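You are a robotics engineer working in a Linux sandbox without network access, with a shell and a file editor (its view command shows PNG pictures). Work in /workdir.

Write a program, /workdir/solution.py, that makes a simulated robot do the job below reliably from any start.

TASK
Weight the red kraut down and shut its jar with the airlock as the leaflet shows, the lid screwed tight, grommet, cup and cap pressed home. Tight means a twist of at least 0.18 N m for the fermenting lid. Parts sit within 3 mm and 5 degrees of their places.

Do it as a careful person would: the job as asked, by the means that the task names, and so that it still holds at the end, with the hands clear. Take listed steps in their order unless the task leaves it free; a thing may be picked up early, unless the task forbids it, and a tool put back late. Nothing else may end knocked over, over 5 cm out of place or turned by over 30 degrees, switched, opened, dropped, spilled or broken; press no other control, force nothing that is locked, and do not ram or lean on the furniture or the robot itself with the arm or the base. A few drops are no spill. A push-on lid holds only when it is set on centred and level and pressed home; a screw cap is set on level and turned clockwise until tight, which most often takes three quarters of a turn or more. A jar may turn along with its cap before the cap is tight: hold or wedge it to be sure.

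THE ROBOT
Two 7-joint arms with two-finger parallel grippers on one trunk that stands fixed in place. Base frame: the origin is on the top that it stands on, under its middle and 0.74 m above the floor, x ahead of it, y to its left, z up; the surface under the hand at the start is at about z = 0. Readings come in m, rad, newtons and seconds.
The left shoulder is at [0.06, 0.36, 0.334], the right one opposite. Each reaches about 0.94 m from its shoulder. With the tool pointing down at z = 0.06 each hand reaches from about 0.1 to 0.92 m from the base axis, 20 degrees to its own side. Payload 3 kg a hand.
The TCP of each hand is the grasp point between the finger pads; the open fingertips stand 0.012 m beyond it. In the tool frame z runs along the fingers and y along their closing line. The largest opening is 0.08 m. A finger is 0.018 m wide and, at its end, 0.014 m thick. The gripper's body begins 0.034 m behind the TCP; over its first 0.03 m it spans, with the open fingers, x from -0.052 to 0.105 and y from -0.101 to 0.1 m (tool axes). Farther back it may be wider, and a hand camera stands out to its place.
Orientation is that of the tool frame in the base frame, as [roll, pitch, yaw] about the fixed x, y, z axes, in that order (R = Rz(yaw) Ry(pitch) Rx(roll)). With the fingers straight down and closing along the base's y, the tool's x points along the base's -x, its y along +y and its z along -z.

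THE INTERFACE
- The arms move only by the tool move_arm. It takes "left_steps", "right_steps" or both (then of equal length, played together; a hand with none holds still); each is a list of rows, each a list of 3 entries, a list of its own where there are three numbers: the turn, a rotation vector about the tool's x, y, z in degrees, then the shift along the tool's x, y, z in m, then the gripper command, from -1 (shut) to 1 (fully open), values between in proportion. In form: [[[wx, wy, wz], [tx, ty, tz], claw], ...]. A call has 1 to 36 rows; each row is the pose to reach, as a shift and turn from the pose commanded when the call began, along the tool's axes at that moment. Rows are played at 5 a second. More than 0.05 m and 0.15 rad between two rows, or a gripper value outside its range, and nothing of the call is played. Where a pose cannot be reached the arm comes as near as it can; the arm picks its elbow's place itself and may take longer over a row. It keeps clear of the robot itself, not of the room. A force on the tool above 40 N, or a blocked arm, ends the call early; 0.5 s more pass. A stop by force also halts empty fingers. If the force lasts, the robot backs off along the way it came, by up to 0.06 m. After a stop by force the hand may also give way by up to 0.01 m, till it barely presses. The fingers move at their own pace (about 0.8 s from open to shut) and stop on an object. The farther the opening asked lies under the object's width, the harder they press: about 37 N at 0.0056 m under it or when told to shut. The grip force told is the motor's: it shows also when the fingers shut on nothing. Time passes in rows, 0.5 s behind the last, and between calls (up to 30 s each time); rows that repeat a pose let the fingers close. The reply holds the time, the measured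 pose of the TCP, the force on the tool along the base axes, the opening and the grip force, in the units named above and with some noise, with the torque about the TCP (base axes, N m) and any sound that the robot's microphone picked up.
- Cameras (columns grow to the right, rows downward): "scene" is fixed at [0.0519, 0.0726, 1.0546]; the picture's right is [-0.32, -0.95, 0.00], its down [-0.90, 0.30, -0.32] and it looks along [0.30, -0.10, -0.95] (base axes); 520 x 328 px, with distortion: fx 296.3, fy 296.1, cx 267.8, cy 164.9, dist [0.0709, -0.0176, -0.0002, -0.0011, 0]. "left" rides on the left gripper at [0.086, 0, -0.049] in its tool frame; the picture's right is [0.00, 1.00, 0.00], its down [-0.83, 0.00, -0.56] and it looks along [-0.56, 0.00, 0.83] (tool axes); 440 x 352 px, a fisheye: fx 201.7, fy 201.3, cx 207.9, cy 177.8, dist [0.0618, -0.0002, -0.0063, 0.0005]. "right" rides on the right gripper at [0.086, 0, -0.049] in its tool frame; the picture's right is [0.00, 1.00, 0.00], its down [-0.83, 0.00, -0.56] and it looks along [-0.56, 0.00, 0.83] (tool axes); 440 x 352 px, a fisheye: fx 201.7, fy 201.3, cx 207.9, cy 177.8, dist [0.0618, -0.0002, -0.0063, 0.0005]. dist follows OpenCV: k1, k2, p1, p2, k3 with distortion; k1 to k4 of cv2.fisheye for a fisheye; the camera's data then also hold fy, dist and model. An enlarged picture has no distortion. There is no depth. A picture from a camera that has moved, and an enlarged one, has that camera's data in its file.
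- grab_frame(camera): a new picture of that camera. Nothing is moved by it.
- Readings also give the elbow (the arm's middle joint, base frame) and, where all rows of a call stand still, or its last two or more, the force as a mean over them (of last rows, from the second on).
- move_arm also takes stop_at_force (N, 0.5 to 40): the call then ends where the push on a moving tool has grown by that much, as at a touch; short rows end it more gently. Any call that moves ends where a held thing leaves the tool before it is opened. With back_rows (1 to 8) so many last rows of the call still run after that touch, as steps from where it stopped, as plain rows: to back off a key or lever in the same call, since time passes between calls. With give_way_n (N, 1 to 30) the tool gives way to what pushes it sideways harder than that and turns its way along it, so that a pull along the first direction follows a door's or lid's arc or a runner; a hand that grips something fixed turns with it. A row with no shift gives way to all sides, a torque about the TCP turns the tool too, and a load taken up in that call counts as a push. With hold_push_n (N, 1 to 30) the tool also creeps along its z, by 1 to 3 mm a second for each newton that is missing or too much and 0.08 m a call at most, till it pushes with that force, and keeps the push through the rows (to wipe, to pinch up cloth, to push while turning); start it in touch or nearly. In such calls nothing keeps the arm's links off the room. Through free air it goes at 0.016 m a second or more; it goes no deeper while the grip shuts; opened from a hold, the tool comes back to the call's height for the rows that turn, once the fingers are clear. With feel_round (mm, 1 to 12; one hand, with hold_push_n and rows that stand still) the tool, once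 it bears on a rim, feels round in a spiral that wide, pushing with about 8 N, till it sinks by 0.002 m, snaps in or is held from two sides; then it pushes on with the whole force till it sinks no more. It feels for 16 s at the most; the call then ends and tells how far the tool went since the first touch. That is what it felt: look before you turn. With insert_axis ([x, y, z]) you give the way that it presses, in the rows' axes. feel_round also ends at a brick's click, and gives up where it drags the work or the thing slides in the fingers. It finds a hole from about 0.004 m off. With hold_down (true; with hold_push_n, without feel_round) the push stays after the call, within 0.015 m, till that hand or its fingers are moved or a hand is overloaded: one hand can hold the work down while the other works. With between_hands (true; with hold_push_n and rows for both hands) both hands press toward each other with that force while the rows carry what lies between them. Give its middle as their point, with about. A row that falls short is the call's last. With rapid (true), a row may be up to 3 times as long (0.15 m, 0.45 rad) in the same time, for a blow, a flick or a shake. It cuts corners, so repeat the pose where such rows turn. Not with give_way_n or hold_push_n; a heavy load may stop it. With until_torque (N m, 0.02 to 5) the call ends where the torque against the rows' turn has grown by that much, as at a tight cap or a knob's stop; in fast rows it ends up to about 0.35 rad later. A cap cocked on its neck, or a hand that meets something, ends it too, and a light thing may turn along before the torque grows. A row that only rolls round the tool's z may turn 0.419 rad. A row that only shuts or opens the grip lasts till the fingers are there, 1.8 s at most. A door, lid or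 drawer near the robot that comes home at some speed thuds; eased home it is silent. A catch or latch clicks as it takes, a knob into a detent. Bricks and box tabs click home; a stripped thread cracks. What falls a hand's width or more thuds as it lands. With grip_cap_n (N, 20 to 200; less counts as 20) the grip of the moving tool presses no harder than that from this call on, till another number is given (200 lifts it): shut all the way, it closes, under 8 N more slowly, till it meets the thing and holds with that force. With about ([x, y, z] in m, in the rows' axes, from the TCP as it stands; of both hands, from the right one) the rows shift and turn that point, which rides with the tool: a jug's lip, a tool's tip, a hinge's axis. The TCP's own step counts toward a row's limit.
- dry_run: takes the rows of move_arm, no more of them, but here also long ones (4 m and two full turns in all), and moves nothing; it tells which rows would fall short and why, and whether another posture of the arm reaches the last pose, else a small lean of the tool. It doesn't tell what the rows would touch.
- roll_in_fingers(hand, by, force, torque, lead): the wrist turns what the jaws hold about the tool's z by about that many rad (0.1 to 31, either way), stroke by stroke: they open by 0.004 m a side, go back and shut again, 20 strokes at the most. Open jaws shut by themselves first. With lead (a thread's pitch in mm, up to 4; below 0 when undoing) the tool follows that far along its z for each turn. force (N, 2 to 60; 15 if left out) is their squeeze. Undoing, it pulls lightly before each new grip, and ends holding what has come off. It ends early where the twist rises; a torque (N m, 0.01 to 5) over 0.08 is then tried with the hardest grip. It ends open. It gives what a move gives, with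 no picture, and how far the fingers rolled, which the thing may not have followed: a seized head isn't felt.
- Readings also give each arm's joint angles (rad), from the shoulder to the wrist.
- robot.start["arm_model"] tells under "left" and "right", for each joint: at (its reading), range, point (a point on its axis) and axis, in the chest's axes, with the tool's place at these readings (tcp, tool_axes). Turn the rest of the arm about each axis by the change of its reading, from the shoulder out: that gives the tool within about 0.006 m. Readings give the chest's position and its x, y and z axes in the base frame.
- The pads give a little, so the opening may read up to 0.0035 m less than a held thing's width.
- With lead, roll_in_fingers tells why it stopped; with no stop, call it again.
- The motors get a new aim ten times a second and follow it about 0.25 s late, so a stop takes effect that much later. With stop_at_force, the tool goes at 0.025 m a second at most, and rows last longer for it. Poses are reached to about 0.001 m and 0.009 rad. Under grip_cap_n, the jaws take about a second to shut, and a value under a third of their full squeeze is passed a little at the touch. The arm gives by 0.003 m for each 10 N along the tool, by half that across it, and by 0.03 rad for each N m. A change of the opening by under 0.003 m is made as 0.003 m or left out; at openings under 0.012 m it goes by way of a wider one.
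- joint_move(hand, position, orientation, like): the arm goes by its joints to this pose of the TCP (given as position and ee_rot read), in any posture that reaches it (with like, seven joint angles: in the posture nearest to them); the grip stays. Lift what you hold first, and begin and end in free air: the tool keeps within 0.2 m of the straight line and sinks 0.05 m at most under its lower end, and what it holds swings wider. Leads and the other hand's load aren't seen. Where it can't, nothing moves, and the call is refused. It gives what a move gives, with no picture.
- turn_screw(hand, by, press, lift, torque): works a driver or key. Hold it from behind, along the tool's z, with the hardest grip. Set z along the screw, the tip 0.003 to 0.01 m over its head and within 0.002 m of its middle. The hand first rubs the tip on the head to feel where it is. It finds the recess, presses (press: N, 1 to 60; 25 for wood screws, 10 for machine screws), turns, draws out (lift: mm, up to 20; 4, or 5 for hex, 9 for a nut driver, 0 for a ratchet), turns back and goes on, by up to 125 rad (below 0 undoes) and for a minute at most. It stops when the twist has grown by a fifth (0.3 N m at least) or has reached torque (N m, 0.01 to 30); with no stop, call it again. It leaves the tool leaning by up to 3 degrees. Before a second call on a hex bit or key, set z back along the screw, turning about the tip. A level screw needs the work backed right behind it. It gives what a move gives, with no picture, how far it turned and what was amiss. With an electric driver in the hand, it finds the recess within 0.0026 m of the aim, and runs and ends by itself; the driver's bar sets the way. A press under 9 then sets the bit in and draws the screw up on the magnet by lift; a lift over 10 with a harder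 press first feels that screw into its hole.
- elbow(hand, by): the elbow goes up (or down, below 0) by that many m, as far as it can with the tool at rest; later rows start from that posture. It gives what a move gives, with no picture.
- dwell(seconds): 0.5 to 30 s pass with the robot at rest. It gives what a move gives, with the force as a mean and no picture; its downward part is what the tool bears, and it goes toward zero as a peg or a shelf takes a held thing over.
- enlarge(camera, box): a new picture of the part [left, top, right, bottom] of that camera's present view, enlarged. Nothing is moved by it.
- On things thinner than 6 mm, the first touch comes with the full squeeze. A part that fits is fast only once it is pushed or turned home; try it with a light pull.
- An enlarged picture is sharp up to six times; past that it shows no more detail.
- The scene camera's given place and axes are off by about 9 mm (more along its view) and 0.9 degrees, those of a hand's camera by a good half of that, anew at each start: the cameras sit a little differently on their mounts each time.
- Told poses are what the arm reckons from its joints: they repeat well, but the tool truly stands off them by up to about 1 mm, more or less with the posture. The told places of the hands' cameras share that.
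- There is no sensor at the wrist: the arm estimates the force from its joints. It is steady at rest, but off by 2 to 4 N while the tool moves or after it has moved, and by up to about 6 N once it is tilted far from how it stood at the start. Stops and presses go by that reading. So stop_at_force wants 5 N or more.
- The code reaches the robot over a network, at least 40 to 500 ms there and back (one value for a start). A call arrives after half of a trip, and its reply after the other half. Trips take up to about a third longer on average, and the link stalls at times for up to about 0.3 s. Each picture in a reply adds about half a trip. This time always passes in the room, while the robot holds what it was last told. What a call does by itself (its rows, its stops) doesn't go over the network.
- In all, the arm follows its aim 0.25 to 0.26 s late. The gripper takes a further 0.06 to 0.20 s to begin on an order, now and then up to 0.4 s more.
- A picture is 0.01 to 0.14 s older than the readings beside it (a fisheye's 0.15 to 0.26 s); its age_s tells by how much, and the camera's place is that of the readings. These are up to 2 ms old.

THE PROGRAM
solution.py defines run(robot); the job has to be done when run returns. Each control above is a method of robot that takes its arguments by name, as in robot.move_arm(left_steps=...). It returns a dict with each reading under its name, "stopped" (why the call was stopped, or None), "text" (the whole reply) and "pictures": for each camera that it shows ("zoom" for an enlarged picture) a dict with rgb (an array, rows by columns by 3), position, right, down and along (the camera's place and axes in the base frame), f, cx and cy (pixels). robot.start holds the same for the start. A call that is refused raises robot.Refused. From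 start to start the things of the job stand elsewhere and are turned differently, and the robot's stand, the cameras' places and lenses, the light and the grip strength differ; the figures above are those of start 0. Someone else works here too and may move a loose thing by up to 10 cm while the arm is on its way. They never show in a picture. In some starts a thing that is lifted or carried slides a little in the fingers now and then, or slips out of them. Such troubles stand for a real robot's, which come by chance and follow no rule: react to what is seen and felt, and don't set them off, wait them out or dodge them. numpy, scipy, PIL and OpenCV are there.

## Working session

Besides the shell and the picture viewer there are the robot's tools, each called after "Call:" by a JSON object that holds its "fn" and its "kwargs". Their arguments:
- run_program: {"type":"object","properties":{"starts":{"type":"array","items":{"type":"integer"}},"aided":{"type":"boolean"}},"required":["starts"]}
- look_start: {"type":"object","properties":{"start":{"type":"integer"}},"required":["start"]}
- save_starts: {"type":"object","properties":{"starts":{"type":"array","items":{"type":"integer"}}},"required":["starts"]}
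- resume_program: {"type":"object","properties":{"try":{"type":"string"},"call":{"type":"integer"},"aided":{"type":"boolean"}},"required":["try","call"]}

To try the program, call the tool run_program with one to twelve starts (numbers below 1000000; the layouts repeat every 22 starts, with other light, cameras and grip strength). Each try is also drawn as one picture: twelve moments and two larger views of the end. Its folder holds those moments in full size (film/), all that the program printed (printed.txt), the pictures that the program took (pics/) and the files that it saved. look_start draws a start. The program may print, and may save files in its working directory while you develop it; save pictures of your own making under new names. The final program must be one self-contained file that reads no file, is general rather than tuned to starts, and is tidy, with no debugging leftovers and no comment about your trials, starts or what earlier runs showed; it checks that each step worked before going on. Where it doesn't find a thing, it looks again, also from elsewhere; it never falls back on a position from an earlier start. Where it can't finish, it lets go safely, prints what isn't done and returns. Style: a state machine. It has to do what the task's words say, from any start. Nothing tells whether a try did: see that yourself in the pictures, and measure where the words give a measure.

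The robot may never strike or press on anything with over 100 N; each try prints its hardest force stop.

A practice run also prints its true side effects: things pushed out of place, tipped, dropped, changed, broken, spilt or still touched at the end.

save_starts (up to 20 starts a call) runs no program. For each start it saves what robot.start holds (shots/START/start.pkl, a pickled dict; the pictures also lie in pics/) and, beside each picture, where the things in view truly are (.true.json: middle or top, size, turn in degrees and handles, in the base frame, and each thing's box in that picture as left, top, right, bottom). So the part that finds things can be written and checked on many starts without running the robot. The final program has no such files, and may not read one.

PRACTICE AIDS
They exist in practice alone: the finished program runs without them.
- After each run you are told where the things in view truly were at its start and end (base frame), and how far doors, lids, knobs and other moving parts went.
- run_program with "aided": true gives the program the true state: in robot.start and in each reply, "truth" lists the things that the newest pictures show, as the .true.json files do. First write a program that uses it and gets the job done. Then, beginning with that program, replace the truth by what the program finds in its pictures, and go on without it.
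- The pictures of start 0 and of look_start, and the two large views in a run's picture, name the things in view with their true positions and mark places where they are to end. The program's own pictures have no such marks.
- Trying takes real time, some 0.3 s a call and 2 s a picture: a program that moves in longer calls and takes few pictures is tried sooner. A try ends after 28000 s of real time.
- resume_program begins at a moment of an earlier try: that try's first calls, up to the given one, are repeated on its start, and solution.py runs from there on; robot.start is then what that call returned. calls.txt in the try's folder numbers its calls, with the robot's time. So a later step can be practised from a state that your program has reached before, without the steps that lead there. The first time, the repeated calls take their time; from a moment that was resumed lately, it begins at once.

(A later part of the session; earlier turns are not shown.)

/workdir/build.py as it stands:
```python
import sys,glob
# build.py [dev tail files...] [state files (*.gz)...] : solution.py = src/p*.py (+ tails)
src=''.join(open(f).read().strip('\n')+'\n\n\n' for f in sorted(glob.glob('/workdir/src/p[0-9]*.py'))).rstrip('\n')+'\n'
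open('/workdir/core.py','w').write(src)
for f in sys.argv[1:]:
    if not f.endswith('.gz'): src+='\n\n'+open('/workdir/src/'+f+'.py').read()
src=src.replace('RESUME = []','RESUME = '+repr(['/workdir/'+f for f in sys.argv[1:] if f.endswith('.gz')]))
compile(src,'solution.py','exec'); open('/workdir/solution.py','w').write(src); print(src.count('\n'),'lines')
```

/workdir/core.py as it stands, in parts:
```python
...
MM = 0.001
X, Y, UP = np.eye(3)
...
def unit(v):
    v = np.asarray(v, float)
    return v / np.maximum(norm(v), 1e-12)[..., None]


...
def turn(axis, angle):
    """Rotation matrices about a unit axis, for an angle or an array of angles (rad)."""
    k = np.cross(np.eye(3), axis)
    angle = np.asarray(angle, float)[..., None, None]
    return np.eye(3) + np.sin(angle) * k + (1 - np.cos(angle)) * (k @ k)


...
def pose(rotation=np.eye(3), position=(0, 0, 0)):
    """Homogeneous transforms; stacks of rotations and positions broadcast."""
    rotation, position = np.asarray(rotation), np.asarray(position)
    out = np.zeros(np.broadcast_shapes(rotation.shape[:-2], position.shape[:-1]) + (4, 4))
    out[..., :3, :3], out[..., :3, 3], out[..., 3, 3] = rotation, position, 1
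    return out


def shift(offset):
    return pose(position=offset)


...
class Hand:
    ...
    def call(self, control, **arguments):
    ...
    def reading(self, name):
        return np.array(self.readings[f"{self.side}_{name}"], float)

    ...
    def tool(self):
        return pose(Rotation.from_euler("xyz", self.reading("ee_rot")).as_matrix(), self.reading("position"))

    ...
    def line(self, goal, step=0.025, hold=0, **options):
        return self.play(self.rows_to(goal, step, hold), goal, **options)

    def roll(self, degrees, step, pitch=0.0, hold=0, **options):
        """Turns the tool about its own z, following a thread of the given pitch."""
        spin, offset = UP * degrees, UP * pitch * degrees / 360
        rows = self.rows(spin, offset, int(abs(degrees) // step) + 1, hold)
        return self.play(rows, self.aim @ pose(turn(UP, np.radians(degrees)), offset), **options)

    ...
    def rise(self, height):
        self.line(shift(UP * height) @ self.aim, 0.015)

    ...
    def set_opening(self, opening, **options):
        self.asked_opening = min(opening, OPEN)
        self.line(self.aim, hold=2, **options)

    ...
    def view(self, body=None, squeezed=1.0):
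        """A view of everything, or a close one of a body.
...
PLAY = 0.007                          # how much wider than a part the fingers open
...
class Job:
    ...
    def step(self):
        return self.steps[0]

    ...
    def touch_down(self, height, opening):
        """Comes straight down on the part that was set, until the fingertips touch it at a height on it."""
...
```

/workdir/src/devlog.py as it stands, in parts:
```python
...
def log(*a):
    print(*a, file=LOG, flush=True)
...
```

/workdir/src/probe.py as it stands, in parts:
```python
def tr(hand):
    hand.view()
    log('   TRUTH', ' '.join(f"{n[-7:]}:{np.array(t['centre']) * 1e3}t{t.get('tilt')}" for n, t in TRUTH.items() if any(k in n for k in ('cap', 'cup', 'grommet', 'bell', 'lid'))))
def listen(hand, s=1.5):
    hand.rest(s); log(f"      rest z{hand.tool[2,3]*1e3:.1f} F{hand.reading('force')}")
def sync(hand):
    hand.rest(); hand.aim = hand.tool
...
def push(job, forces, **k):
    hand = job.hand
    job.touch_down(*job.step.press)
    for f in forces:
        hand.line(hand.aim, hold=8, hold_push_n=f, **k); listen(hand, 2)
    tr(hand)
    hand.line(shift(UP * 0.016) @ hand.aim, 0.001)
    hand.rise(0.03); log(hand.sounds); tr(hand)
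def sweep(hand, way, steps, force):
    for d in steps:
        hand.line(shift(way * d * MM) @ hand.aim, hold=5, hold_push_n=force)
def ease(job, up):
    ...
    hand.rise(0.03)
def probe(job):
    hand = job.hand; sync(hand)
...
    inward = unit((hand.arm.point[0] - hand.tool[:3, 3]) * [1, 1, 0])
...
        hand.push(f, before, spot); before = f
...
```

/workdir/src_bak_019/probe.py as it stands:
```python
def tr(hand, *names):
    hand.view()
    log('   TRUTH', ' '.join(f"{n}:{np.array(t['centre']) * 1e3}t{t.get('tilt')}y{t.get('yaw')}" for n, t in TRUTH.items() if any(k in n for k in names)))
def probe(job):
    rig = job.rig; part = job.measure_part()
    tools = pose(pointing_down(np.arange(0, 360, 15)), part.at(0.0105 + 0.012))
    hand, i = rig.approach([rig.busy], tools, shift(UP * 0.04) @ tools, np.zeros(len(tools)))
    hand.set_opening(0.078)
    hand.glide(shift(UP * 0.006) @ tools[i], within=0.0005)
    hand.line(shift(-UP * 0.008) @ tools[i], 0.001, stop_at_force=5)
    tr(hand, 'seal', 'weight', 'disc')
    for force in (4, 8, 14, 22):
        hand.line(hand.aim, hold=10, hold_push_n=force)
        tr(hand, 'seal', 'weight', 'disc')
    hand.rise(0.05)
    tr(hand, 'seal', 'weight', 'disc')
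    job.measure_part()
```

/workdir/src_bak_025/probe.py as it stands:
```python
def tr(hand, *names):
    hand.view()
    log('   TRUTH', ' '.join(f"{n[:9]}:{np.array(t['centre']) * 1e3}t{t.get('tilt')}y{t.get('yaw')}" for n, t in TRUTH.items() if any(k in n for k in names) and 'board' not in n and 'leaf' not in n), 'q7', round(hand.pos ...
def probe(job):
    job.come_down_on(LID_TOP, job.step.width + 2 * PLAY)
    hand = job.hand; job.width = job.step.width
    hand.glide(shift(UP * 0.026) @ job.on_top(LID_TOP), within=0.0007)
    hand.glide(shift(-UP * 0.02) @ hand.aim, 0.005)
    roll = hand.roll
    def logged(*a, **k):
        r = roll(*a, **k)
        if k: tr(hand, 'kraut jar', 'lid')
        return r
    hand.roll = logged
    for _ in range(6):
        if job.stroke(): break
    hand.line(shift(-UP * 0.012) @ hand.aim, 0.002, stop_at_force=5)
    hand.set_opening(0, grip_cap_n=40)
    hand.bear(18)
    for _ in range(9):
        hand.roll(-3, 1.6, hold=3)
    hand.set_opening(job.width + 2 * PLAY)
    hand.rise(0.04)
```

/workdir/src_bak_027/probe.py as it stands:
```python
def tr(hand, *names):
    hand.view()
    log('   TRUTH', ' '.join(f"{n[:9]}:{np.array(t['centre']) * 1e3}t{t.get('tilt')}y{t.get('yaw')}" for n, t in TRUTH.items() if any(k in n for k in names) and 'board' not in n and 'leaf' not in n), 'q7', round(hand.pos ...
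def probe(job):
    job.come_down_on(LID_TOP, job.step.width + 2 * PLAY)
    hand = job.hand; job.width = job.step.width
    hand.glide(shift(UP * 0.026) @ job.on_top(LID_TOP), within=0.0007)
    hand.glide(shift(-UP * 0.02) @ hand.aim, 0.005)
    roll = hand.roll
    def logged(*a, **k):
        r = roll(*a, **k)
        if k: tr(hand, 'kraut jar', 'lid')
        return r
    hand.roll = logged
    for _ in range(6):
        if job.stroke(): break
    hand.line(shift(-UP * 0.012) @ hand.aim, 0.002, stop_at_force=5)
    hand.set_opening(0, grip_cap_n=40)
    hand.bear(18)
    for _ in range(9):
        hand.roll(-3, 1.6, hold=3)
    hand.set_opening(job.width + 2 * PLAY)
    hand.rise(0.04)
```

```bash
cd /workdir && ./pl 036_start29 | grep -v "join\|measure\| 0 0 c16 ->\| 44\. \| c49 \| -4\.\] c16\|P=3 \|rest z" | sed 's/ck bell.*grommet/grommet/'
```

```text
 #596 10r 0 [ 0. 0. 14.] c16 stop_at_force=6 -> [313.9 9.6 228.7] F[-1.2 1.9 2.2] STOP
== trial 0.0035 (14,)
 #600 3r 0 0 c0 grip_cap_n=20 -> [313.2 10. 218.4] F[-0.8 2.3 2.3] 
 #601 5r 0 [-0. -0. -2.] c0 -> [313.2 9.9 220.7] F[-0.8 2.2 0. ] 
 #602 3r 0 [-0. -0. -1.5] c0 -> [313.2 10.2 222.1] F[-0.9 2.3 -0.4] 
 TRUTH grommet:[313. 11. 152.]t1 ock cup:[313. 11. 177.]t1 ock cap:[314. 10. 208.]t1
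 #613 10r 0 [ 0. 0. 14.] c16 stop_at_force=6 -> [313.2 10.6 229.9] F[-0.5 0.4 2. ] STOP
 #614 7r 0 [ 0.2 -1.2 0. ] c16 P=14 -> [313. 10.4 228.7] F[-0.5 2.6 13. ] 
[]
== trial 0.0035 (24,)
 #620 3r 0 0 c0 grip_cap_n=20 -> [313.2 10.3 218.2] F[-0.7 1.6 1.4] 
 #621 5r 0 [-0. 0. -2.] c0 -> [313. 10.6 220.5] F[-0.1 1.1 -0.5] 
 #622 3r 0 [-0. 0. -1.5] c0 -> [313.1 10.6 221.6] F[-0.4 1.1 -0.9] 
 TRUTH grommet:[313. 11. 152.]t0 ock cup:[313. 11. 177.]t0 ock cap:[313. 11. 208.]t0
 #633 10r 0 [ 0. 0. 14.] c16 stop_at_force=6 -> [313.6 10.2 230.1] F[0.1 1.9 3.5] STOP
 #634 7r 0 [ 0.3 -2.2 0. ] c16 P=24 -> [313. 10.7 228.5] F[-1.2 1.9 24.5] 
[]
== trial 0.008 (8, 14, 20)
 #640 3r 0 0 c0 grip_cap_n=20 -> [313.5 10.1 218.6] F[0.4 0.9 3.2] 
 #641 4r 0 [-0. -0. -2.] c0 -> [313.6 10.2 220.2] F[0.5 0.6 1.3] 
 #642 5r 0 [-0. -0. -6.] c0 -> [313.6 10.3 226.2] F[ 0.3 0.4 -0.7] 
 TRUTH grommet:[313. 11. 156.]t1 ock cup:[313. 11. 181.]t1 ock cap:[314. 10. 212.]t1
 #644 3r 0 [0. 0. 5.] c0 -> [313.7 10.2 221.8] F[-0.1 0. 0.8] 
 #654 10r 0 [ 0. 0. 14.] c16 stop_at_force=6 -> [313.3 10.2 230. ] F[0.4 2.3 2.5] STOP
 #655 7r 0 [ 0.1 -0.6 0. ] c16 P=8 -> [312.7 10.5 229.6] F[0.9 2.2 8.2] 
 #656 7r 0 [ 0.3 0. -0. ] c16 P=14 -> [313.6 10.1 228.7] F[-0.6 3.1 13.7] 
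 #657 7r 0 [-0. -0.9 -0. ] c16 P=20 -> [313.6 10.3 228.7] F[-0.7 1.9 19.8] 
[]
== trial 0.008 (20,)
 #663 3r 0 0 c0 grip_cap_n=20 -> [312.8 10.5 218.5] F[0.5 2.1 1.4] 
 #664 5r 0 [-0. 0. -2.] c0 -> [313.2 10.8 220.2] F[0.8 2.1 0.6] 
 #665 6r 0 [-0. 0. -6.] c0 -> [312.9 10.3 226.8] F[ 2.1 1.9 -1.8] 
 TRUTH grommet:[313. 11. 157.]t1 ock cup:[313. 11. 182.]t1 ock cap:[313. 10. 212.]t1
 #667 3r 0 [ 0. -0. 5.] c0 -> [312.7 10.7 221.5] F[ 2.3 1.6 -0.1] 
 #677 10r 0 [ 0. 0. 14.] c16 stop_at_force=6 -> [312.6 10.1 230. ] F[-0.7 2.9 3.4] STOP
 #678 7r 0 [ 0.3 -1.8 0. ] c16 P=20 -> [312.4 10.9 228.5] F[-1.3 3.1 20.8] 
[]
== trial 0.025 (8, 14, 20)
 #684 3r 0 0 c0 grip_cap_n=20 -> [313. 9.8 219.1] F[-0.3 2.8 4.4] 
 #685 5r 0 [-0. -0. -2.] c0 -> [313. 10.1 221.3] F[-0.1 3.1 2.1] 
 #686 14r 0 [ -0. -0. -23.] c0 -> [312.3 10.3 244.4] F[-0.8 3.7 1.3] 
 TRUTH grommet:[312. 12. 174.]t1 ock cup:[313. 11. 199.]t1 ock cap:[313. 11. 230.]t1
 #688 11r 0 [ 0. 0. 22.] c0 -> [312.7 9.8 222.9] F[-0.6 3. 2.7] 
 #698 1r 0 [0.4 0.3 0.3] c16 -> [314.2 10.7 233.4] F[-3.4 2.3 2.5] 
 #700 1r 0 [-0.4 -0.4 -0.5] c16 -> [313.7 9.9 234.6] F[-2.5 2.8 1.8] 
 #702 10r 0 [-0. 0.1 14.2] c16 stop_at_force=6 -> [313.8 9.6 230.1] F[-1.8 3.8 4.3] STOP
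 #703 7r 0 [ 0.1 -0.6 0. ] c16 P=8 -> [313. 10. 229.7] F[-1.5 3.3 9.7] 
 #704 7r 0 [0.4 0.3 0. ] c16 P=14 -> [314. 10.3 229. ] F[-2.2 3.8 13.6] 
 #705 7r 0 [-0.5 -0.2 0. ] c16 P=20 -> [314.3 9.9 228.4] F[-2.8 6.8 20.9] 
[]
== trial 0.025 (20,)
 #711 3r 0 0 c0 grip_cap_n=20 -> [313.1 9.2 218.2] F[-1.7 2.7 2.7] 
 #712 4r 0 [-0. 0. -2.] c0 -> [313.3 9.5 220. ] F[-2. 2.4 0.3] 
 #713 14r 0 [ -0. 0. -23.] c0 -> [313.3 9.4 243.6] F[-0.3 1.9 -2.7] 
 TRUTH grommet:[314. 10. 174.]t1 ock cup:[314. 10. 199.]t1 ock cap:[314. 10. 230.]t1
 #715 11r 0 [ 0. -0. 22.] c0 -> [313.1 9.1 220.9] F[-0.8 2.4 1.8] 
 #725 10r 0 [ 0. 0. 14.] c16 stop_at_force=6 -> [313.8 10.2 230.1] F[0. 3.4 3.4] STOP
 #726 7r 0 [ 0.3 -1.8 0. ] c16 P=20 -> [312.9 10.5 228.4] F[-0.4 3.1 20.2] 
[]
 #732 3r 0 0 c0 grip_cap_n=20 -> [313.6 9.8 218. ] F[0.6 4. 2.7] 
 #733 5r 0 [-0. 0. -2.] c0 -> [313.7 9.7 220.1] F[-0.2 3.5 1.4] 
 #734 3r 0 [-0. 0. -1.5] c0 -> [313.7 9.7 221.9] F[-0.1 3.2 0.7] 
 TRUTH grommet:[313. 11. 153.]t1 ock cup:[313. 10. 178.]t1 ock cap:[314. 10. 208.]t1
cpu2
```

```bash
cd /workdir && python3 - <<'EOF'
s=open('src/probe.py').read()
s=s[:s.index('def probe(job)')]+'''def probe(job):
    hand = job.hand; sync(hand)
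    job.touch_down(*job.step.press); spot = hand.tool[:3, 3]; before = 2
    inward = unit((hand.arm.point[0] - hand.tool[:3, 3]) * [1, 1, 0])
    for f in (6, 10, 14, 17, 20, 23, 26, 30):
        hand.push(f, before, spot); before = f
        if hand.sounds: break
    listen(hand, 3); tr(hand)
    if hand.sounds == ['snap']:
        log('== hold'); hand.push(30, before, spot); listen(hand, 3); hand.push(20, 30, spot); before = 20
        log('== sweep')
        for i in range(12):
            sweep(hand, -inward, [0.7], 20)
            if len(hand.sounds) > 1: break
        listen(hand, 3); tr(hand)
        sweep(hand, inward, [0.7 * (i + 1)], 20); listen(hand, 3)
    hand.push(3, before, spot); log(hand.sounds)
    ease(job, 0.003)
'''
open('src/probe.py','w').write(s)
EOF
python3 build.py devlog probe runs/030_start29/state_569.gz
```

```text
2100 lines
```

Call:
{"fn": "resume_program", "kwargs": {"try": "030_start29", "call": 569, "aided": true}}

```text
start 29: the program ran to its end; ended at 943 s after 44 calls; force stops 0; side effects: none; picture: runs/037_start29/film.png
truly, at the start (base frame, m): kraut jar middle [0.312, 0.011, 0.061], turned 165.0 degrees; packing disc middle [0.191, 0.287, 0.025], turned 105.0 degrees; pickling weight middle [0.155, 0.182, 0.022], turned -93.0 degrees; jar seal middle [0.339, 0.224, 0.015], turned 116.0 degrees; airlock bell middle [0.447, -0.154, 0.029], turned 75.0 degrees; fermenting lid middle [0.24, -0.2, 0.03], turned -90.0 degrees; rubber grommet middle [0.344, -0.322, 0.02], turned -167.0 degrees; airlock cup middle [0.359, -0.21, 0.028], turned -47.0 degrees; airlock cap middle [0.457, -0.264, 0.023], turned -52.0 degrees; kraut jar leaflet middle [0.57, 0.0, 0.133], turned -90.0 degrees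; kraut jar parts board middle [0.315, -0.23, 0.015], turned -90.0 degrees; kraut jar parts board middle [0.315, 0.23, 0.005], turned -90.0 degrees
truly, at the end (base frame, m): kraut jar middle [0.313, 0.01, 0.061], turned 166.0 degrees; packing disc middle [0.314, 0.01, 0.103], turned -172.0 degrees; pickling weight middle [0.314, 0.01, 0.106], turned -74.0 degrees; fermenting lid middle [0.313, 0.01, 0.128], turned 144.0 degrees; rubber grommet middle [0.313, 0.01, 0.148], turned -132.0 degrees; airlock cup middle [0.313, 0.01, 0.174], turned -39.0 degrees; airlock cap middle [0.313, 0.01, 0.204], turned -22.0 degrees; kraut jar leaflet middle [0.57, 0.0, 0.133], turned -90.0 degrees; kraut jar parts board middle [0.315, 0.23, 0.005], turned -90.0 degrees; kraut jar parts board middle [0.315, -0.23, 0.015], turned -90.0 degrees; blue t-shirt middle [0.285, -0.566, 0.028], its own corners (two of the hem, then the upper outer ends) [[0.222, -0.548, 0.002], [0.251, -0.635, 0.002], [0.281, -0.662, 0.001], [0.241, -0.484, 0.001]], the middle of its top edge [0.385, -0.587, 0.002], 20% lying open
calls 613 cpu 1
```

```bash
cd /workdir; ./pl 037_start29 | grep -v "join\|measure\| 0 0 c16 ->\| 44\. \| c49 \| -4\.\] c16\|rest z" | sed 's/ck bell.*grommet/grommet/'
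```

```text
 #578 10r 0 [ 0. 0. 14.] c16 stop_at_force=6 -> [313. 10.7 230. ] F[-1.6 2. 1.2] STOP
 #579 7r 0 [ 0.1 -0.4 0. ] c16 P=6 -> [313. 10.4 229.8] F[-2. 3.5 7.2] 
 #580 7r 0 [ 0.3 -0.6 -0. ] c16 P=10 -> [313.1 10.5 229.7] F[-2. 3.1 11.3] 
 #581 7r 0 [ 0.1 -0.6 -0. ] c16 P=14 -> [312.7 10.7 229.6] F[-0.7 2.7 14.3] 
 #582 7r 0 [ 0.3 -0.1 -0. ] c16 P=17 -> [312.9 11.3 228.6] F[-1.5 1.9 15.5] heard: snap
 TRUTH grommet:[313. 11. 149.]t0 ock cup:[313. 11. 174.]t0 ock cap:[313. 11. 204.]t0
== hold
 #585 7r 0 [-0.1 -0.8 -0. ] c16 P=30 -> [313. 11. 228.4] F[-4.4 5.2 29.4] 
 #587 7r 0 [-0.4 1.2 0. ] c16 P=20 -> [312.8 10.9 228.5] F[-1. 5.2 18.2] 
== sweep
 #588 6r 0 [-0.1 0.7 0. ] c16 P=20 -> [313.2 10.6 228.6] F[-3.2 6.7 19.1] 
 #589 6r 0 [-0.1 0.7 0. ] c16 P=20 -> [313.4 10.4 228.6] F[-5.7 8.9 19.6] 
 #590 6r 0 [-0.1 0.7 -0. ] c16 P=20 -> [313.5 10.4 228.6] F[-5.7 8.8 19.7] 
 #591 6r 0 [-0.1 0.7 -0. ] c16 P=20 -> [313.7 10.1 228.7] F[-5.3 9.5 17.9] 
 #592 6r 0 [-0.1 0.7 -0. ] c16 P=20 -> [314.3 9.6 228.6] F[-5.3 11.7 20.5] 
 #593 6r 0 [-0.1 0.7 -0. ] c16 P=20 -> [314.5 8.8 229.1] F[-5.7 12.4 20.2] 
 #594 6r 0 [-0.1 0.7 -0. ] c16 P=20 -> [314.5 8.8 229. ] F[-5.1 12.6 20.3] 
 #595 6r 0 [-0.1 0.7 -0. ] c16 P=20 -> [315.2 8. 229.2] F[-6. 12.5 20.8] 
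 #596 6r 0 [-0.1 0.7 -0. ] c16 P=20 -> [316. 7.5 229.2] F[-6.2 10.9 18.2] 
 #597 6r 0 [-0.1 0.7 -0. ] c16 P=20 -> [316.3 6.9 229.4] F[-6.6 11. 20.4] 
 #598 6r 0 [-0.1 0.7 -0. ] c16 P=20 -> [316.6 6. 229.4] F[-6.3 11.9 20.8] 
 #599 6r 0 [-0.1 0.7 -0. ] c16 P=20 -> [317.1 5.3 229.6] F[-5.7 11.8 19.1] 
 TRUTH grommet:[315. 8. 150.]t1 ock cup:[315. 7. 175.]t1 ock cap:[316. 7. 205.]t1
 #602 6r 0 [ 1.3 -8.3 0.1] c16 P=20 -> [314.2 9.3 228.5] F[ 1.5 1.1 19.6] 
 #604 7r 0 [-0.1 -0. 0. ] c16 P=3 -> [312.3 11.3 228.6] F[3. 1.8 3.2] 
['snap']
 #608 3r 0 0 c0 grip_cap_n=20 -> [312.8 11.1 218.3] F[0.5 0.2 1.5] 
 #609 5r 0 [-0. 0. -2.] c0 -> [312.4 11. 218.3] F[ 1.6 0.9 -0.5] 
 #610 3r 0 [-0. 0. -1.] c0 -> [312.5 11.4 218.4] F[ 0.1 0.6 -2.8] 
 TRUTH grommet:[313. 11. 149.]t0 ock cup:[313. 11. 174.]t0 ock cap:[313. 11. 205.]t0
cpu1
```

```bash
cd /workdir && python3 - <<'EOF'
s=open('src/probe.py').read()
s=s[:s.index('def probe(job)')]+'''def unsnap(job):
    hand = job.hand; job.width = job.step.width; n = len(hand.sounds)
    hand.rise(0.004)
    hand.set_opening(job.width + PLAY)
    hand.line(shift(-UP * 0.018) @ hand.aim, 0.003)
    hand.set_opening(0, grip_cap_n=40); z = hand.tool[2, 3]; top = 0
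    for i in range(9):
        hand.line(shift(UP * (0.002 if i == 0 else 0.001)) @ hand.aim, 0.001, hold=2)
        top = min(top, hand.reading('force')[2])
        if hand.sounds[n:] or hand.tool[2, 3] - z > 0.002: break
    hand.view(); g = TRUTH['rubber grommet']['centre'][2]; c = TRUTH['airlock cup']['centre'][2]
    log(f"RES pull {top:.1f} {hand.sounds[n:]} rose {(hand.tool[2, 3] - z) * 1e3:.1f} grommet {g} cup {c} cap {TRUTH['airlock cap']['centre'][2]}")
    hand.line(shift(UP * (z + 0.002 - hand.tool[2, 3])) @ hand.aim, 0.002)
    hand.set_opening(job.width + PLAY, grip_cap_n=200)
    hand.rise(0.03)
    return g < 0.1495 and c < 0.1745
def probe(job):
    hand = job.hand; sync(hand)
    for trial in range(12):
        job.touch_down(*job.step.press); spot = hand.tool[:3, 3]; before = 2; n = len(hand.sounds)
        for f in (8, 11, 14, 17, 20, 23, 26, 30):
            if hand.sounds[n:]: break
            hand.push(f, before, spot); before = f
        F = hand.reading('force'); listen(hand, 2)
        hand.push(3, before, spot); log('RES press', trial, before, F, hand.sounds[n:])
        if not unsnap(job): break
'''
open('src/probe.py','w').write(s)
EOF
python3 build.py devlog probe runs/030_start29/state_569.gz
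```

```text
2108 lines
```

Call:
{"fn": "resume_program", "kwargs": {"try": "030_start29", "call": 569, "aided": true}}

```text
start 29: the program ran to its end; ended at 949 s after 57 calls; force stops 0; side effects: none; picture: runs/038_start29/film.png
truly, at the start (base frame, m): kraut jar middle [0.312, 0.011, 0.061], turned 165.0 degrees; packing disc middle [0.191, 0.287, 0.025], turned 105.0 degrees; pickling weight middle [0.155, 0.182, 0.022], turned -93.0 degrees; jar seal middle [0.339, 0.224, 0.015], turned 116.0 degrees; airlock bell middle [0.447, -0.154, 0.029], turned 75.0 degrees; fermenting lid middle [0.24, -0.2, 0.03], turned -90.0 degrees; rubber grommet middle [0.344, -0.322, 0.02], turned -167.0 degrees; airlock cup middle [0.359, -0.21, 0.028], turned -47.0 degrees; airlock cap middle [0.457, -0.264, 0.023], turned -52.0 degrees; kraut jar leaflet middle [0.57, 0.0, 0.133], turned -90.0 degrees; kraut jar parts board middle [0.315, -0.23, 0.015], turned -90.0 degrees; kraut jar parts board middle [0.315, 0.23, 0.005], turned -90.0 degrees
truly, at the end (base frame, m): kraut jar middle [0.313, 0.011, 0.061], turned 165.0 degrees; packing disc middle [0.314, 0.011, 0.103], turned -172.0 degrees; pickling weight middle [0.314, 0.011, 0.106], turned -74.0 degrees; fermenting lid middle [0.313, 0.011, 0.128], turned 144.0 degrees; rubber grommet middle [0.313, 0.011, 0.148], turned -132.0 degrees; airlock cup middle [0.313, 0.011, 0.174], turned -39.0 degrees; airlock cap middle [0.314, 0.011, 0.205], turned -22.0 degrees; kraut jar leaflet middle [0.57, 0.0, 0.133], turned -90.0 degrees; kraut jar parts board middle [0.315, 0.23, 0.005], turned -90.0 degrees; kraut jar parts board middle [0.315, -0.23, 0.015], turned -90.0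 degrees; blue t-shirt middle [0.285, -0.566, 0.028], its own corners (two of the hem, then the upper outer ends) [[0.222, -0.548, 0.002], [0.251, -0.635, 0.002], [0.281, -0.662, 0.001], [0.241, -0.484, 0.001]], the middle of its top edge [0.385, -0.587, 0.002], 20% lying open
calls 626 cpu 1
```

```bash
cd /workdir; grep "RES\|Error" runs/038_start29/log.txt
```

```text
RES press 0 17 [-1.1  1.2 15.4] ['snap']
RES pull -10.7 ['pop'] rose 5.4 grommet 0.148 cup 0.174 cap 0.209
RES press 1 20 [-1.4  2.7 19.3] ['snap']
RES pull -15.9 [] rose 2.9 grommet 0.151 cup 0.177 cap 0.207
```

```bash
cd /workdir && python3 - <<'EOF'
s=open('src/probe.py').read()
s=s[:s.index('def probe(job)')]+'''def grab(job, force=40):
    hand = job.hand; job.width = job.step.width
    hand.rise(0.004); hand.set_opening(job.width + PLAY)
    hand.line(shift(-UP * 0.018) @ hand.aim, 0.003); hand.set_opening(0, grip_cap_n=force)
def drop(job):
    hand = job.hand
    hand.set_opening(job.width + PLAY, grip_cap_n=200); hand.rise(0.035); sync(hand); job.touch_down(*job.step.press)
def res(hand, name, n):
    log('RES', name, hand.tool[:3, 3] * 1e3, hand.reading('force'), hand.sounds[n:])
def probe(job):
    hand = job.hand; sync(hand); job.touch_down(*job.step.press); spot = hand.tool[:3, 3]; n = len(hand.sounds)
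    hand.push(20, 2, spot); hand.push(36, 20, spot); listen(hand, 10); res(hand, 'long 36', n)
    hand.push(20, 36, spot); hand.roll(15, 3, hold_push_n=20); hand.roll(-15, 3, hold_push_n=20); res(hand, 'twist', n)
    hand.push(3, 20, spot); listen(hand, 3); res(hand, 'light', n)
    for i in range(2):
        grab(job); hand.rise(0.003); spot = hand.tool[:3, 3]
        hand.push(8, 0, spot); hand.push(18, 8, spot); listen(hand, 2); res(hand, 'gripped', n)
        hand.roll(12, 3, hold_push_n=18); hand.roll(-12, 3, hold_push_n=18); res(hand, 'gripped twist', n)
        for axis in (X, Y):
            for a in (1.5, -3, 1.5):
                hand.line(hand.aim @ pose(turn(axis, np.radians(a))), hold=4, hold_push_n=18)
        res(hand, 'gripped rock', n)
        hand.push(2, 18, spot); drop(job)
        if hand.sounds[n:]: break
    for i in range(4):
        if hand.sounds[n:]: break
        grab(job, 20); hand.line(shift(UP * 0.008) @ hand.aim, 0.001, stop_at_force=5); drop(job)
        hand.line(hand.aim, hold=8, hold_push_n=14); listen(hand, 2); res(hand, 'replica', n)
        hand.line(hand.aim, hold=8, hold_push_n=3)
    for depth in (0.005, 0.008):
        if hand.sounds[n:]: break
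        grab(job, 20); hand.rise(0.003); drop(job); hand.rise(0.008)
        rows = hand.rows(np.zeros(3), UP * (0.008 + depth), 1, 1) + hand.rows(np.zeros(3), UP * 0.008, 1, 1)
        r = hand.call('move_arm', left_steps=rows); sync(hand); res(hand, f'tap {r["stopped"]}', n)
    log('RES end', hand.sounds[n:]); unsnap(job)
'''
open('src/probe.py','w').write(s)
EOF
python3 build.py devlog probe runs/030_start29/state_587.gz
```

```text
2133 lines
```

Call:
{"fn": "resume_program", "kwargs": {"try": "030_start29", "call": 587, "aided": true}}

```text
start 29: the program ran to its end; ended at 909 s after 11 calls; force stops 0; side effects: kraut cap is still touched; picture: runs/039_start29/film.png
truly, at the start (base frame, m): kraut jar middle [0.312, 0.011, 0.061], turned 165.0 degrees; packing disc middle [0.191, 0.287, 0.025], turned 105.0 degrees; pickling weight middle [0.155, 0.182, 0.022], turned -93.0 degrees; jar seal middle [0.339, 0.224, 0.015], turned 116.0 degrees; airlock bell middle [0.447, -0.154, 0.029], turned 75.0 degrees; fermenting lid middle [0.24, -0.2, 0.03], turned -90.0 degrees; rubber grommet middle [0.344, -0.322, 0.02], turned -167.0 degrees; airlock cup middle [0.359, -0.21, 0.028], turned -47.0 degrees; airlock cap middle [0.457, -0.264, 0.023], turned -52.0 degrees; kraut jar leaflet middle [0.57, 0.0, 0.133], turned -90.0 degrees; kraut jar parts board middle [0.315, -0.23, 0.015], turned -90.0 degrees; kraut jar parts board middle [0.315, 0.23, 0.005], turned -90.0 degrees
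truly, at the end (base frame, m): kraut jar middle [0.313, 0.011, 0.061], turned 166.0 degrees; packing disc middle [0.314, 0.011, 0.103], turned -172.0 degrees; pickling weight middle [0.314, 0.011, 0.106], turned -74.0 degrees; fermenting lid middle [0.313, 0.011, 0.128], turned 144.0 degrees; rubber grommet middle [0.313, 0.011, 0.148], turned -132.0 degrees; airlock cup middle [0.314, 0.011, 0.174], turned -39.0 degrees; airlock cap middle [0.314, 0.011, 0.204], turned -22.0 degrees; kraut jar leaflet middle [0.57, 0.0, 0.133], turned -90.0 degrees; kraut jar parts board middle [0.315, 0.23, 0.005], turned -90.0 degrees; kraut jar parts board middle [0.315, -0.23, 0.015], turned -90.0 degrees; blue t-shirt middle [0.285, -0.566, 0.028], its own corners (two of the hem, then the upper outer ends) [[0.222, -0.548, 0.002], [0.251, -0.635, 0.002], [0.281, -0.662, 0.001], [0.241, -0.484, 0.001]], the middle of its top edge [0.385, -0.587, 0.002], 20% lying open
^^^^^^^^^^^^^^^^^^^^^^^^^^^^^^^^^^^^^^^^^^^^^^^^^^^^
  File "solution.py", line 981, in line
    return self.play(self.rows_to(goal, step, hold), goal, **options)
           ~~~~~~~~~^^^^^^^^^^^^^^^^^^^^^^^^^^^^^^^^^^^^^^^^^^^^^^^^^
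  File "solution.py", line 970, in play
    reply = self.call("move_arm", **{f"{self.side}_steps": rows}, **options)
  File "solution.py", line 1943, in call
    r = _call(self, control, **k)
  File "solution.py", line 915, in call
    raise NoWay(f"{control} was refused: {refusal}") from None
<run_path>.NoWay: move_arm was refused: 36 is not a number from 1 to 30

calls 598 cpu 0
```

```bash
cd /workdir; grep "RES\|Error\|heard" runs/039_start29/log.txt | cut -c1-200
```

```text
(no output)
```

```bash
cd /workdir && sed -i "s/hand.push(36, 20, spot); listen(hand, 10)/hand.push(30, 20, spot); hand.rise(-0.0025); listen(hand, 10)/; s/hand.push(20, 36, spot)/hand.push(20, 30, spot)/" src/probe.py && python3 build.py devlog probe runs/030_start29/state_587.gz
```

```text
2133 lines
```

Call:
{"fn": "resume_program", "kwargs": {"try": "030_start29", "call": 587, "aided": true}}

```text
start 29: the program ran to its end; ended at 1122 s after 143 calls; force stops 0; side effects: none; picture: runs/040_start29/film.png
truly, at the start (base frame, m): kraut jar middle [0.312, 0.011, 0.061], turned 165.0 degrees; packing disc middle [0.191, 0.287, 0.025], turned 105.0 degrees; pickling weight middle [0.155, 0.182, 0.022], turned -93.0 degrees; jar seal middle [0.339, 0.224, 0.015], turned 116.0 degrees; airlock bell middle [0.447, -0.154, 0.029], turned 75.0 degrees; fermenting lid middle [0.24, -0.2, 0.03], turned -90.0 degrees; rubber grommet middle [0.344, -0.322, 0.02], turned -167.0 degrees; airlock cup middle [0.359, -0.21, 0.028], turned -47.0 degrees; airlock cap middle [0.457, -0.264, 0.023], turned -52.0 degrees; kraut jar leaflet middle [0.57, 0.0, 0.133], turned -90.0 degrees; kraut jar parts board middle [0.315, -0.23, 0.015], turned -90.0 degrees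; kraut jar parts board middle [0.315, 0.23, 0.005], turned -90.0 degrees
truly, at the end (base frame, m): kraut jar middle [0.313, 0.011, 0.061], turned 166.0 degrees; packing disc middle [0.314, 0.011, 0.103], turned -172.0 degrees; pickling weight middle [0.314, 0.011, 0.106], turned -74.0 degrees; fermenting lid middle [0.313, 0.011, 0.128], turned 144.0 degrees; rubber grommet middle [0.313, 0.011, 0.148], turned -130.0 degrees; airlock cup middle [0.313, 0.011, 0.174], turned -38.0 degrees; airlock cap middle [0.314, 0.011, 0.205], turned -22.0 degrees; kraut jar leaflet middle [0.57, 0.0, 0.133], turned -90.0 degrees; kraut jar parts board middle [0.315, 0.23, 0.005], turned -90.0 degrees; kraut jar parts board middle [0.315, -0.23, 0.015], turned -90.0 degrees; blue t-shirt middle [0.285, -0.566, 0.028], its own corners (two of the hem, then the upper outer ends) [[0.222, -0.548, 0.002], [0.251, -0.635, 0.002], [0.281, -0.662, 0.001], [0.241, -0.484, 0.001]], the middle of its top edge [0.385, -0.587, 0.002], 20% lying open
calls 730 cpu 1
```

```bash
cd /workdir; grep "RES\|Error\|heard" runs/040_start29/log.txt | cut -c1-200
```

```text
RES long 36 [313.7   9.6 228.5] [-3.7  4.7 36.2] []
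RES twist [313.8   9.9 228.7] [-0.7  1.9 19.2] []
RES light [313.6   9.9 229. ] [0.2 2.6 2.3] []
RES gripped [313.2  10.5 213.5] [-2.6  0.4 16.4] []
RES gripped twist [313.3  10.5 213.5] [-4.5  2.6 17.1] []
RES gripped rock [313.5  10.4 213.4] [-3.6  2.3 17.6] []
RES gripped [313.5  11.2 214.6] [-1.5  3.7 17.5] []
RES gripped twist [313.7  11.1 214.4] [-1.   1.6 16.8] []
RES gripped rock [313.8  10.9 213.6] [-2.   3.5 17.8] []
RES replica [314.3   9.9 228.8] [-0.4  2.9 13.1] []
RES replica [313.8   9.4 228.7] [ 0.   4.  11.8] []
  #716 t1100 l move 9r [ 0. -0.  0.] [0. 0. 0.] c16 hold_push_n=14 -> [313.8   9.3 228.5] F[-1.   3.8 12.8] Tz0.16 w16.9 g1 heard: snap
RES replica [313.8   9.3 228.5] [-1.   4.  12.9] ['snap']
RES end ['snap']
  #726 t1118 l move 3r [0. 0. 0.] [-0.  0. -1.] c0 -> [313.5  10.1 219.9] F[0.6 2.3 1.1] Tz0.01 w41.4 g32 heard: pop, pop
RES pull -10.5 ['pop', 'pop'] rose 5.5 grommet 0.148 cup 0.174 cap 0.21
```

```bash
cd /workdir && python3 - <<'EOF'
s=open('src/probe.py').read()
s=s[:s.index('def probe(job)')]+'''def probe(job):
    hand = job.hand; sync(hand); job.touch_down(*job.step.press); n0 = len(hand.sounds)
    inward = unit((hand.arm.point[0] - hand.tool[:3, 3]) * [1, 1, 0]); side = np.cross(UP, inward)
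    for i, d in enumerate([-2 * inward, -2 * inward, -3 * inward, 2 * side, -2 * side, 3 * inward, -1 * inward, -1 * inward, -2 * inward, 0 * inward, 0 * inward]):
        n = len(hand.sounds)
        grab(job, 20); hand.line(shift(UP * 0.002) @ hand.aim, 0.001); drop(job); p = hand.tool[:3, 3] * 1e3
        hand.line(shift(d * MM) @ hand.aim, hold=5, hold_push_n=7); p2 = hand.tool[:3, 3] * 1e3
        hand.line(hand.aim, hold=8, hold_push_n=15); listen(hand, 2); res(hand, f'{d} {p} {p2}', n)
        if hand.sounds[n:] == ['snap']:
            hand.line(hand.aim, hold=8, hold_push_n=26); listen(hand, 2); res(hand, '  26', n)
            for k in range(4):
                if len(hand.sounds) > n + 1: break
                sweep(hand, -inward, [0.8], 26); res(hand, '  out', n)
            if len(hand.sounds) == n + 1: break
            sweep(hand, inward, [0.8 * k], 15)
        hand.line(shift(-d * MM) @ hand.aim, hold=8, hold_push_n=3)
    hand.rise(0.04)
'''
open('src/probe.py','w').write(s)
EOF
python3 build.py devlog probe runs/030_start29/state_587.gz
```

```text
2124 lines
```

Call:
{"fn": "resume_program", "kwargs": {"try": "030_start29", "call": 587, "aided": true}}

```text
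start 29: the program ran to its end; ended at 1244 s after 232 calls; force stops 0; side effects: none; picture: runs/041_start29/film.png
truly, at the start (base frame, m): kraut jar middle [0.312, 0.011, 0.061], turned 165.0 degrees; packing disc middle [0.191, 0.287, 0.025], turned 105.0 degrees; pickling weight middle [0.155, 0.182, 0.022], turned -93.0 degrees; jar seal middle [0.339, 0.224, 0.015], turned 116.0 degrees; airlock bell middle [0.447, -0.154, 0.029], turned 75.0 degrees; fermenting lid middle [0.24, -0.2, 0.03], turned -90.0 degrees; rubber grommet middle [0.344, -0.322, 0.02], turned -167.0 degrees; airlock cup middle [0.359, -0.21, 0.028], turned -47.0 degrees; airlock cap middle [0.457, -0.264, 0.023], turned -52.0 degrees; kraut jar leaflet middle [0.57, 0.0, 0.133], turned -90.0 degrees; kraut jar parts board middle [0.315, -0.23, 0.015], turned -90.0 degrees; kraut jar parts board middle [0.315, 0.23, 0.005], turned -90.0 degrees
truly, at the end (base frame, m): kraut jar middle [0.313, 0.011, 0.061], turned 166.0 degrees; packing disc middle [0.314, 0.011, 0.103], turned -172.0 degrees; pickling weight middle [0.314, 0.011, 0.106], turned -74.0 degrees; fermenting lid middle [0.313, 0.011, 0.128], turned 144.0 degrees; rubber grommet middle [0.313, 0.01, 0.148], turned -133.0 degrees; airlock cup middle [0.313, 0.01, 0.174], turned -39.0 degrees; airlock cap middle [0.313, 0.01, 0.204], turned -22.0 degrees; kraut jar leaflet middle [0.57, 0.0, 0.133], turned -90.0 degrees; kraut jar parts board middle [0.315, 0.23, 0.005], turned -90.0 degrees; kraut jar parts board middle [0.315, -0.23, 0.015], turned -90.0 degrees; blue t-shirt middle [0.285, -0.566, 0.028], its own corners (two of the hem, then the upper outer ends) [[0.222, -0.548, 0.002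], [0.251, -0.635, 0.002], [0.281, -0.662, 0.001], [0.241, -0.484, 0.001]], the middle of its top edge [0.385, -0.587, 0.002], 20% lying open
calls 819 cpu 3
```

```bash
cd /workdir; grep "RES\|Error" runs/041_start29/log.txt | cut -c1-200
```

```text
RES [ 1.2 -1.6 -0. ] [313.1  10.5 229.9] [314.7   8.9 229.7] [314.1   9.  228.8] [-3.1  6.3 15.7] []
RES [ 1.2 -1.6 -0. ] [313.   10.4 230.1] [314.6   9.2 230. ] [314.6   8.8 228.6] [-5.3  4.8 15.8] []
RES [ 1.8 -2.4 -0. ] [313.3  10.4 230. ] [314.9   7.9 229.6] [314.7   8.6 228.8] [-2.3  5.3 14.8] []
RES [-1.6 -1.2  0. ] [312.8  10.  229.8] [311.7   9.  229.8] [312.6   8.9 228.7] [-1.   8.5 14.6] []
RES [ 1.6  1.2 -0. ] [312.8   9.7 229.9] [314.7  10.7 229.7] [314.5   9.8 228.5] [-4.9  3.5 14.7] []
RES [-1.8  2.4  0. ] [312.6  10.2 230.2] [311.8  11.3 229.7] [312.2  11.8 228.6] [-0.6 -0.4 14.4] []
RES [ 0.6 -0.8 -0. ] [313.1  10.  230.1] [313.8   9.  229.5] [314.    9.2 228.5] [-1.9  3.  14.2] []
RES [ 0.6 -0.8 -0. ] [313.8   9.9 230.1] [314.2   9.4 229.9] [314.7   8.8 228.4] [-1.5  5.5 13.8] []
RES [ 1.2 -1.6 -0. ] [313.   10.2 230.1] [314.1   8.8 230.1] [314.4   8.6 228.7] [-2.9  5.8 13.8] []
RES [-0.  0.  0.] [313.1  10.  230.1] [313.5   9.6 229.9] [313.5   9.1 228.4] [-1.2  2.6 15.3] []
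RES [-0.  0.  0.] [313.1   9.4 230. ] [313.2   9.5 229.7] [313.2   9.2 228.5] [-2.7  3.3 13.7] []
```

```bash
cd /workdir && python3 - <<'EOF'
s=open('src/probe.py').read()
s=s[:s.index('def probe(job)')]+'''def probe(job):
    hand = job.hand; sync(hand); job.touch_down(*job.step.press); n0 = len(hand.sounds)
    for i in range(16):
        n = len(hand.sounds); force = (14, 22, 14, 12)[i % 4]
        grab(job, 20); hand.line(shift(UP * 0.002) @ hand.aim, 0.001)
        hand.set_opening(job.width + PLAY, grip_cap_n=200); hand.rise(0.022); hand.set_opening(0.016)
        hand.line(shift(-UP * 0.012) @ hand.aim, 0.003 if i % 8 < 4 else 0.0015, stop_at_force=6); p = hand.tool[:3, 3] * 1e3
        hand.line(hand.aim, hold=8, hold_push_n=force); listen(hand, 2); res(hand, f'{force} {p}', n)
        hand.line(hand.aim, hold=8, hold_push_n=3)
        if hand.sounds[n:] == ['snap']:
            unsnap(job); sync(hand); job.touch_down(*job.step.press); spot = hand.tool[:3, 3]; before = 2
            for f in (8, 11, 14, 17, 20, 23):
                n = len(hand.sounds); hand.push(f, before, spot); before = f; res(hand, f'    ramp {f}', n)
            hand.push(3, before, spot)
    hand.rise(0.04)
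'''
open('src/probe.py','w').write(s)
EOF
python3 build.py devlog probe runs/030_start29/state_587.gz
```

```text
2122 lines
```

Call:
{"fn": "resume_program", "kwargs": {"try": "030_start29", "call": 587, "aided": true}}

```text
start 29: the program ran to its end; ended at 1258 s after 202 calls; force stops 0; side effects: none; picture: runs/042_start29/film.png
truly, at the start (base frame, m): kraut jar middle [0.312, 0.011, 0.061], turned 165.0 degrees; packing disc middle [0.191, 0.287, 0.025], turned 105.0 degrees; pickling weight middle [0.155, 0.182, 0.022], turned -93.0 degrees; jar seal middle [0.339, 0.224, 0.015], turned 116.0 degrees; airlock bell middle [0.447, -0.154, 0.029], turned 75.0 degrees; fermenting lid middle [0.24, -0.2, 0.03], turned -90.0 degrees; rubber grommet middle [0.344, -0.322, 0.02], turned -167.0 degrees; airlock cup middle [0.359, -0.21, 0.028], turned -47.0 degrees; airlock cap middle [0.457, -0.264, 0.023], turned -52.0 degrees; kraut jar leaflet middle [0.57, 0.0, 0.133], turned -90.0 degrees; kraut jar parts board middle [0.315, -0.23, 0.015], turned -90.0 degrees; kraut jar parts board middle [0.315, 0.23, 0.005], turned -90.0 degrees
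truly, at the end (base frame, m): kraut jar middle [0.313, 0.011, 0.061], turned 165.0 degrees; packing disc middle [0.314, 0.011, 0.103], turned -172.0 degrees; pickling weight middle [0.314, 0.011, 0.106], turned -74.0 degrees; fermenting lid middle [0.313, 0.011, 0.128], turned 144.0 degrees; rubber grommet middle [0.313, 0.01, 0.15], turned -131.0 degrees; airlock cup middle [0.313, 0.01, 0.175], turned -38.0 degrees; airlock cap middle [0.313, 0.01, 0.205], turned -21.0 degrees; kraut jar leaflet middle [0.57, 0.0, 0.133], turned -90.0 degrees; kraut jar parts board middle [0.315, 0.23, 0.005], turned -90.0 degrees; kraut jar parts board middle [0.315, -0.23, 0.015], turned -90.0 degrees; blue t-shirt middle [0.285, -0.566, 0.028], its own corners (two of the hem, then the upper outer ends) [[0.222, -0.548, 0.002], [0.251, -0.635, 0.002], [0.281, -0.662, 0.001], [0.241, -0.484, 0.001]], the middle of its top edge [0.385, -0.587, 0.002], 20% lying open
calls 789 cpu 1
```

```bash
cd /workdir; grep "RES\|Error" runs/042_start29/log.txt | cut -c1-200
```

```text
RES 14 [313.3  10.2 230. ] [313.6   9.4 228.4] [-2.1  4.3 13.5] []
RES 22 [313.6  10.1 229.9] [314.2   9.1 228.6] [-3.4  7.3 22.8] []
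RES 14 [313.7  10.1 230. ] [313.7   9.7 228.9] [-1.1  2.4 13.5] []
RES 12 [313.8  10.3 230.1] [313.8   9.7 228.4] [ 0.1  4.1 13.7] []
RES 14 [313.4  10.2 230.1] [313.9   9.3 228.4] [-1.6  2.4 13.6] []
RES 22 [313.3  10.  230.1] [314.    9.3 228.6] [-4.5  3.9 22.1] []
RES 14 [313.1   9.9 230. ] [313.8   9.4 228.4] [-2.5  3.3 13.6] []
RES 12 [313.2  10.4 230. ] [313.6   9.3 229.3] [-0.3  2.2 11.8] []
RES 14 [313.3  10.3 230. ] [314.    9.3 228.2] [-2.8  3.  14.5] []
RES 22 [313.4  10.  230. ] [314.1   9.2 228.5] [-3.7  3.3 21.9] []
RES 14 [313.1  10.2 230. ] [313.7   9.4 228.4] [-0.8  3.  13. ] []
RES 12 [313.5  10.5 230. ] [313.3   9.8 229.1] [-2.9  3.2 11.4] []
RES 14 [312.9  10.4 229.8] [313.9   9.4 228.6] [-1.   4.7 12.4] []
RES 22 [313.6   9.9 229.9] [314.1   8.9 228.4] [-2.9  4.7 23.4] []
RES 14 [313.6  10.2 230. ] [314.1   9.2 228.5] [-2.   5.5 14.9] []
RES 12 [313.4  10.3 230.1] [313.7   9.8 229.7] [-1.7  2.9 11.7] []
```

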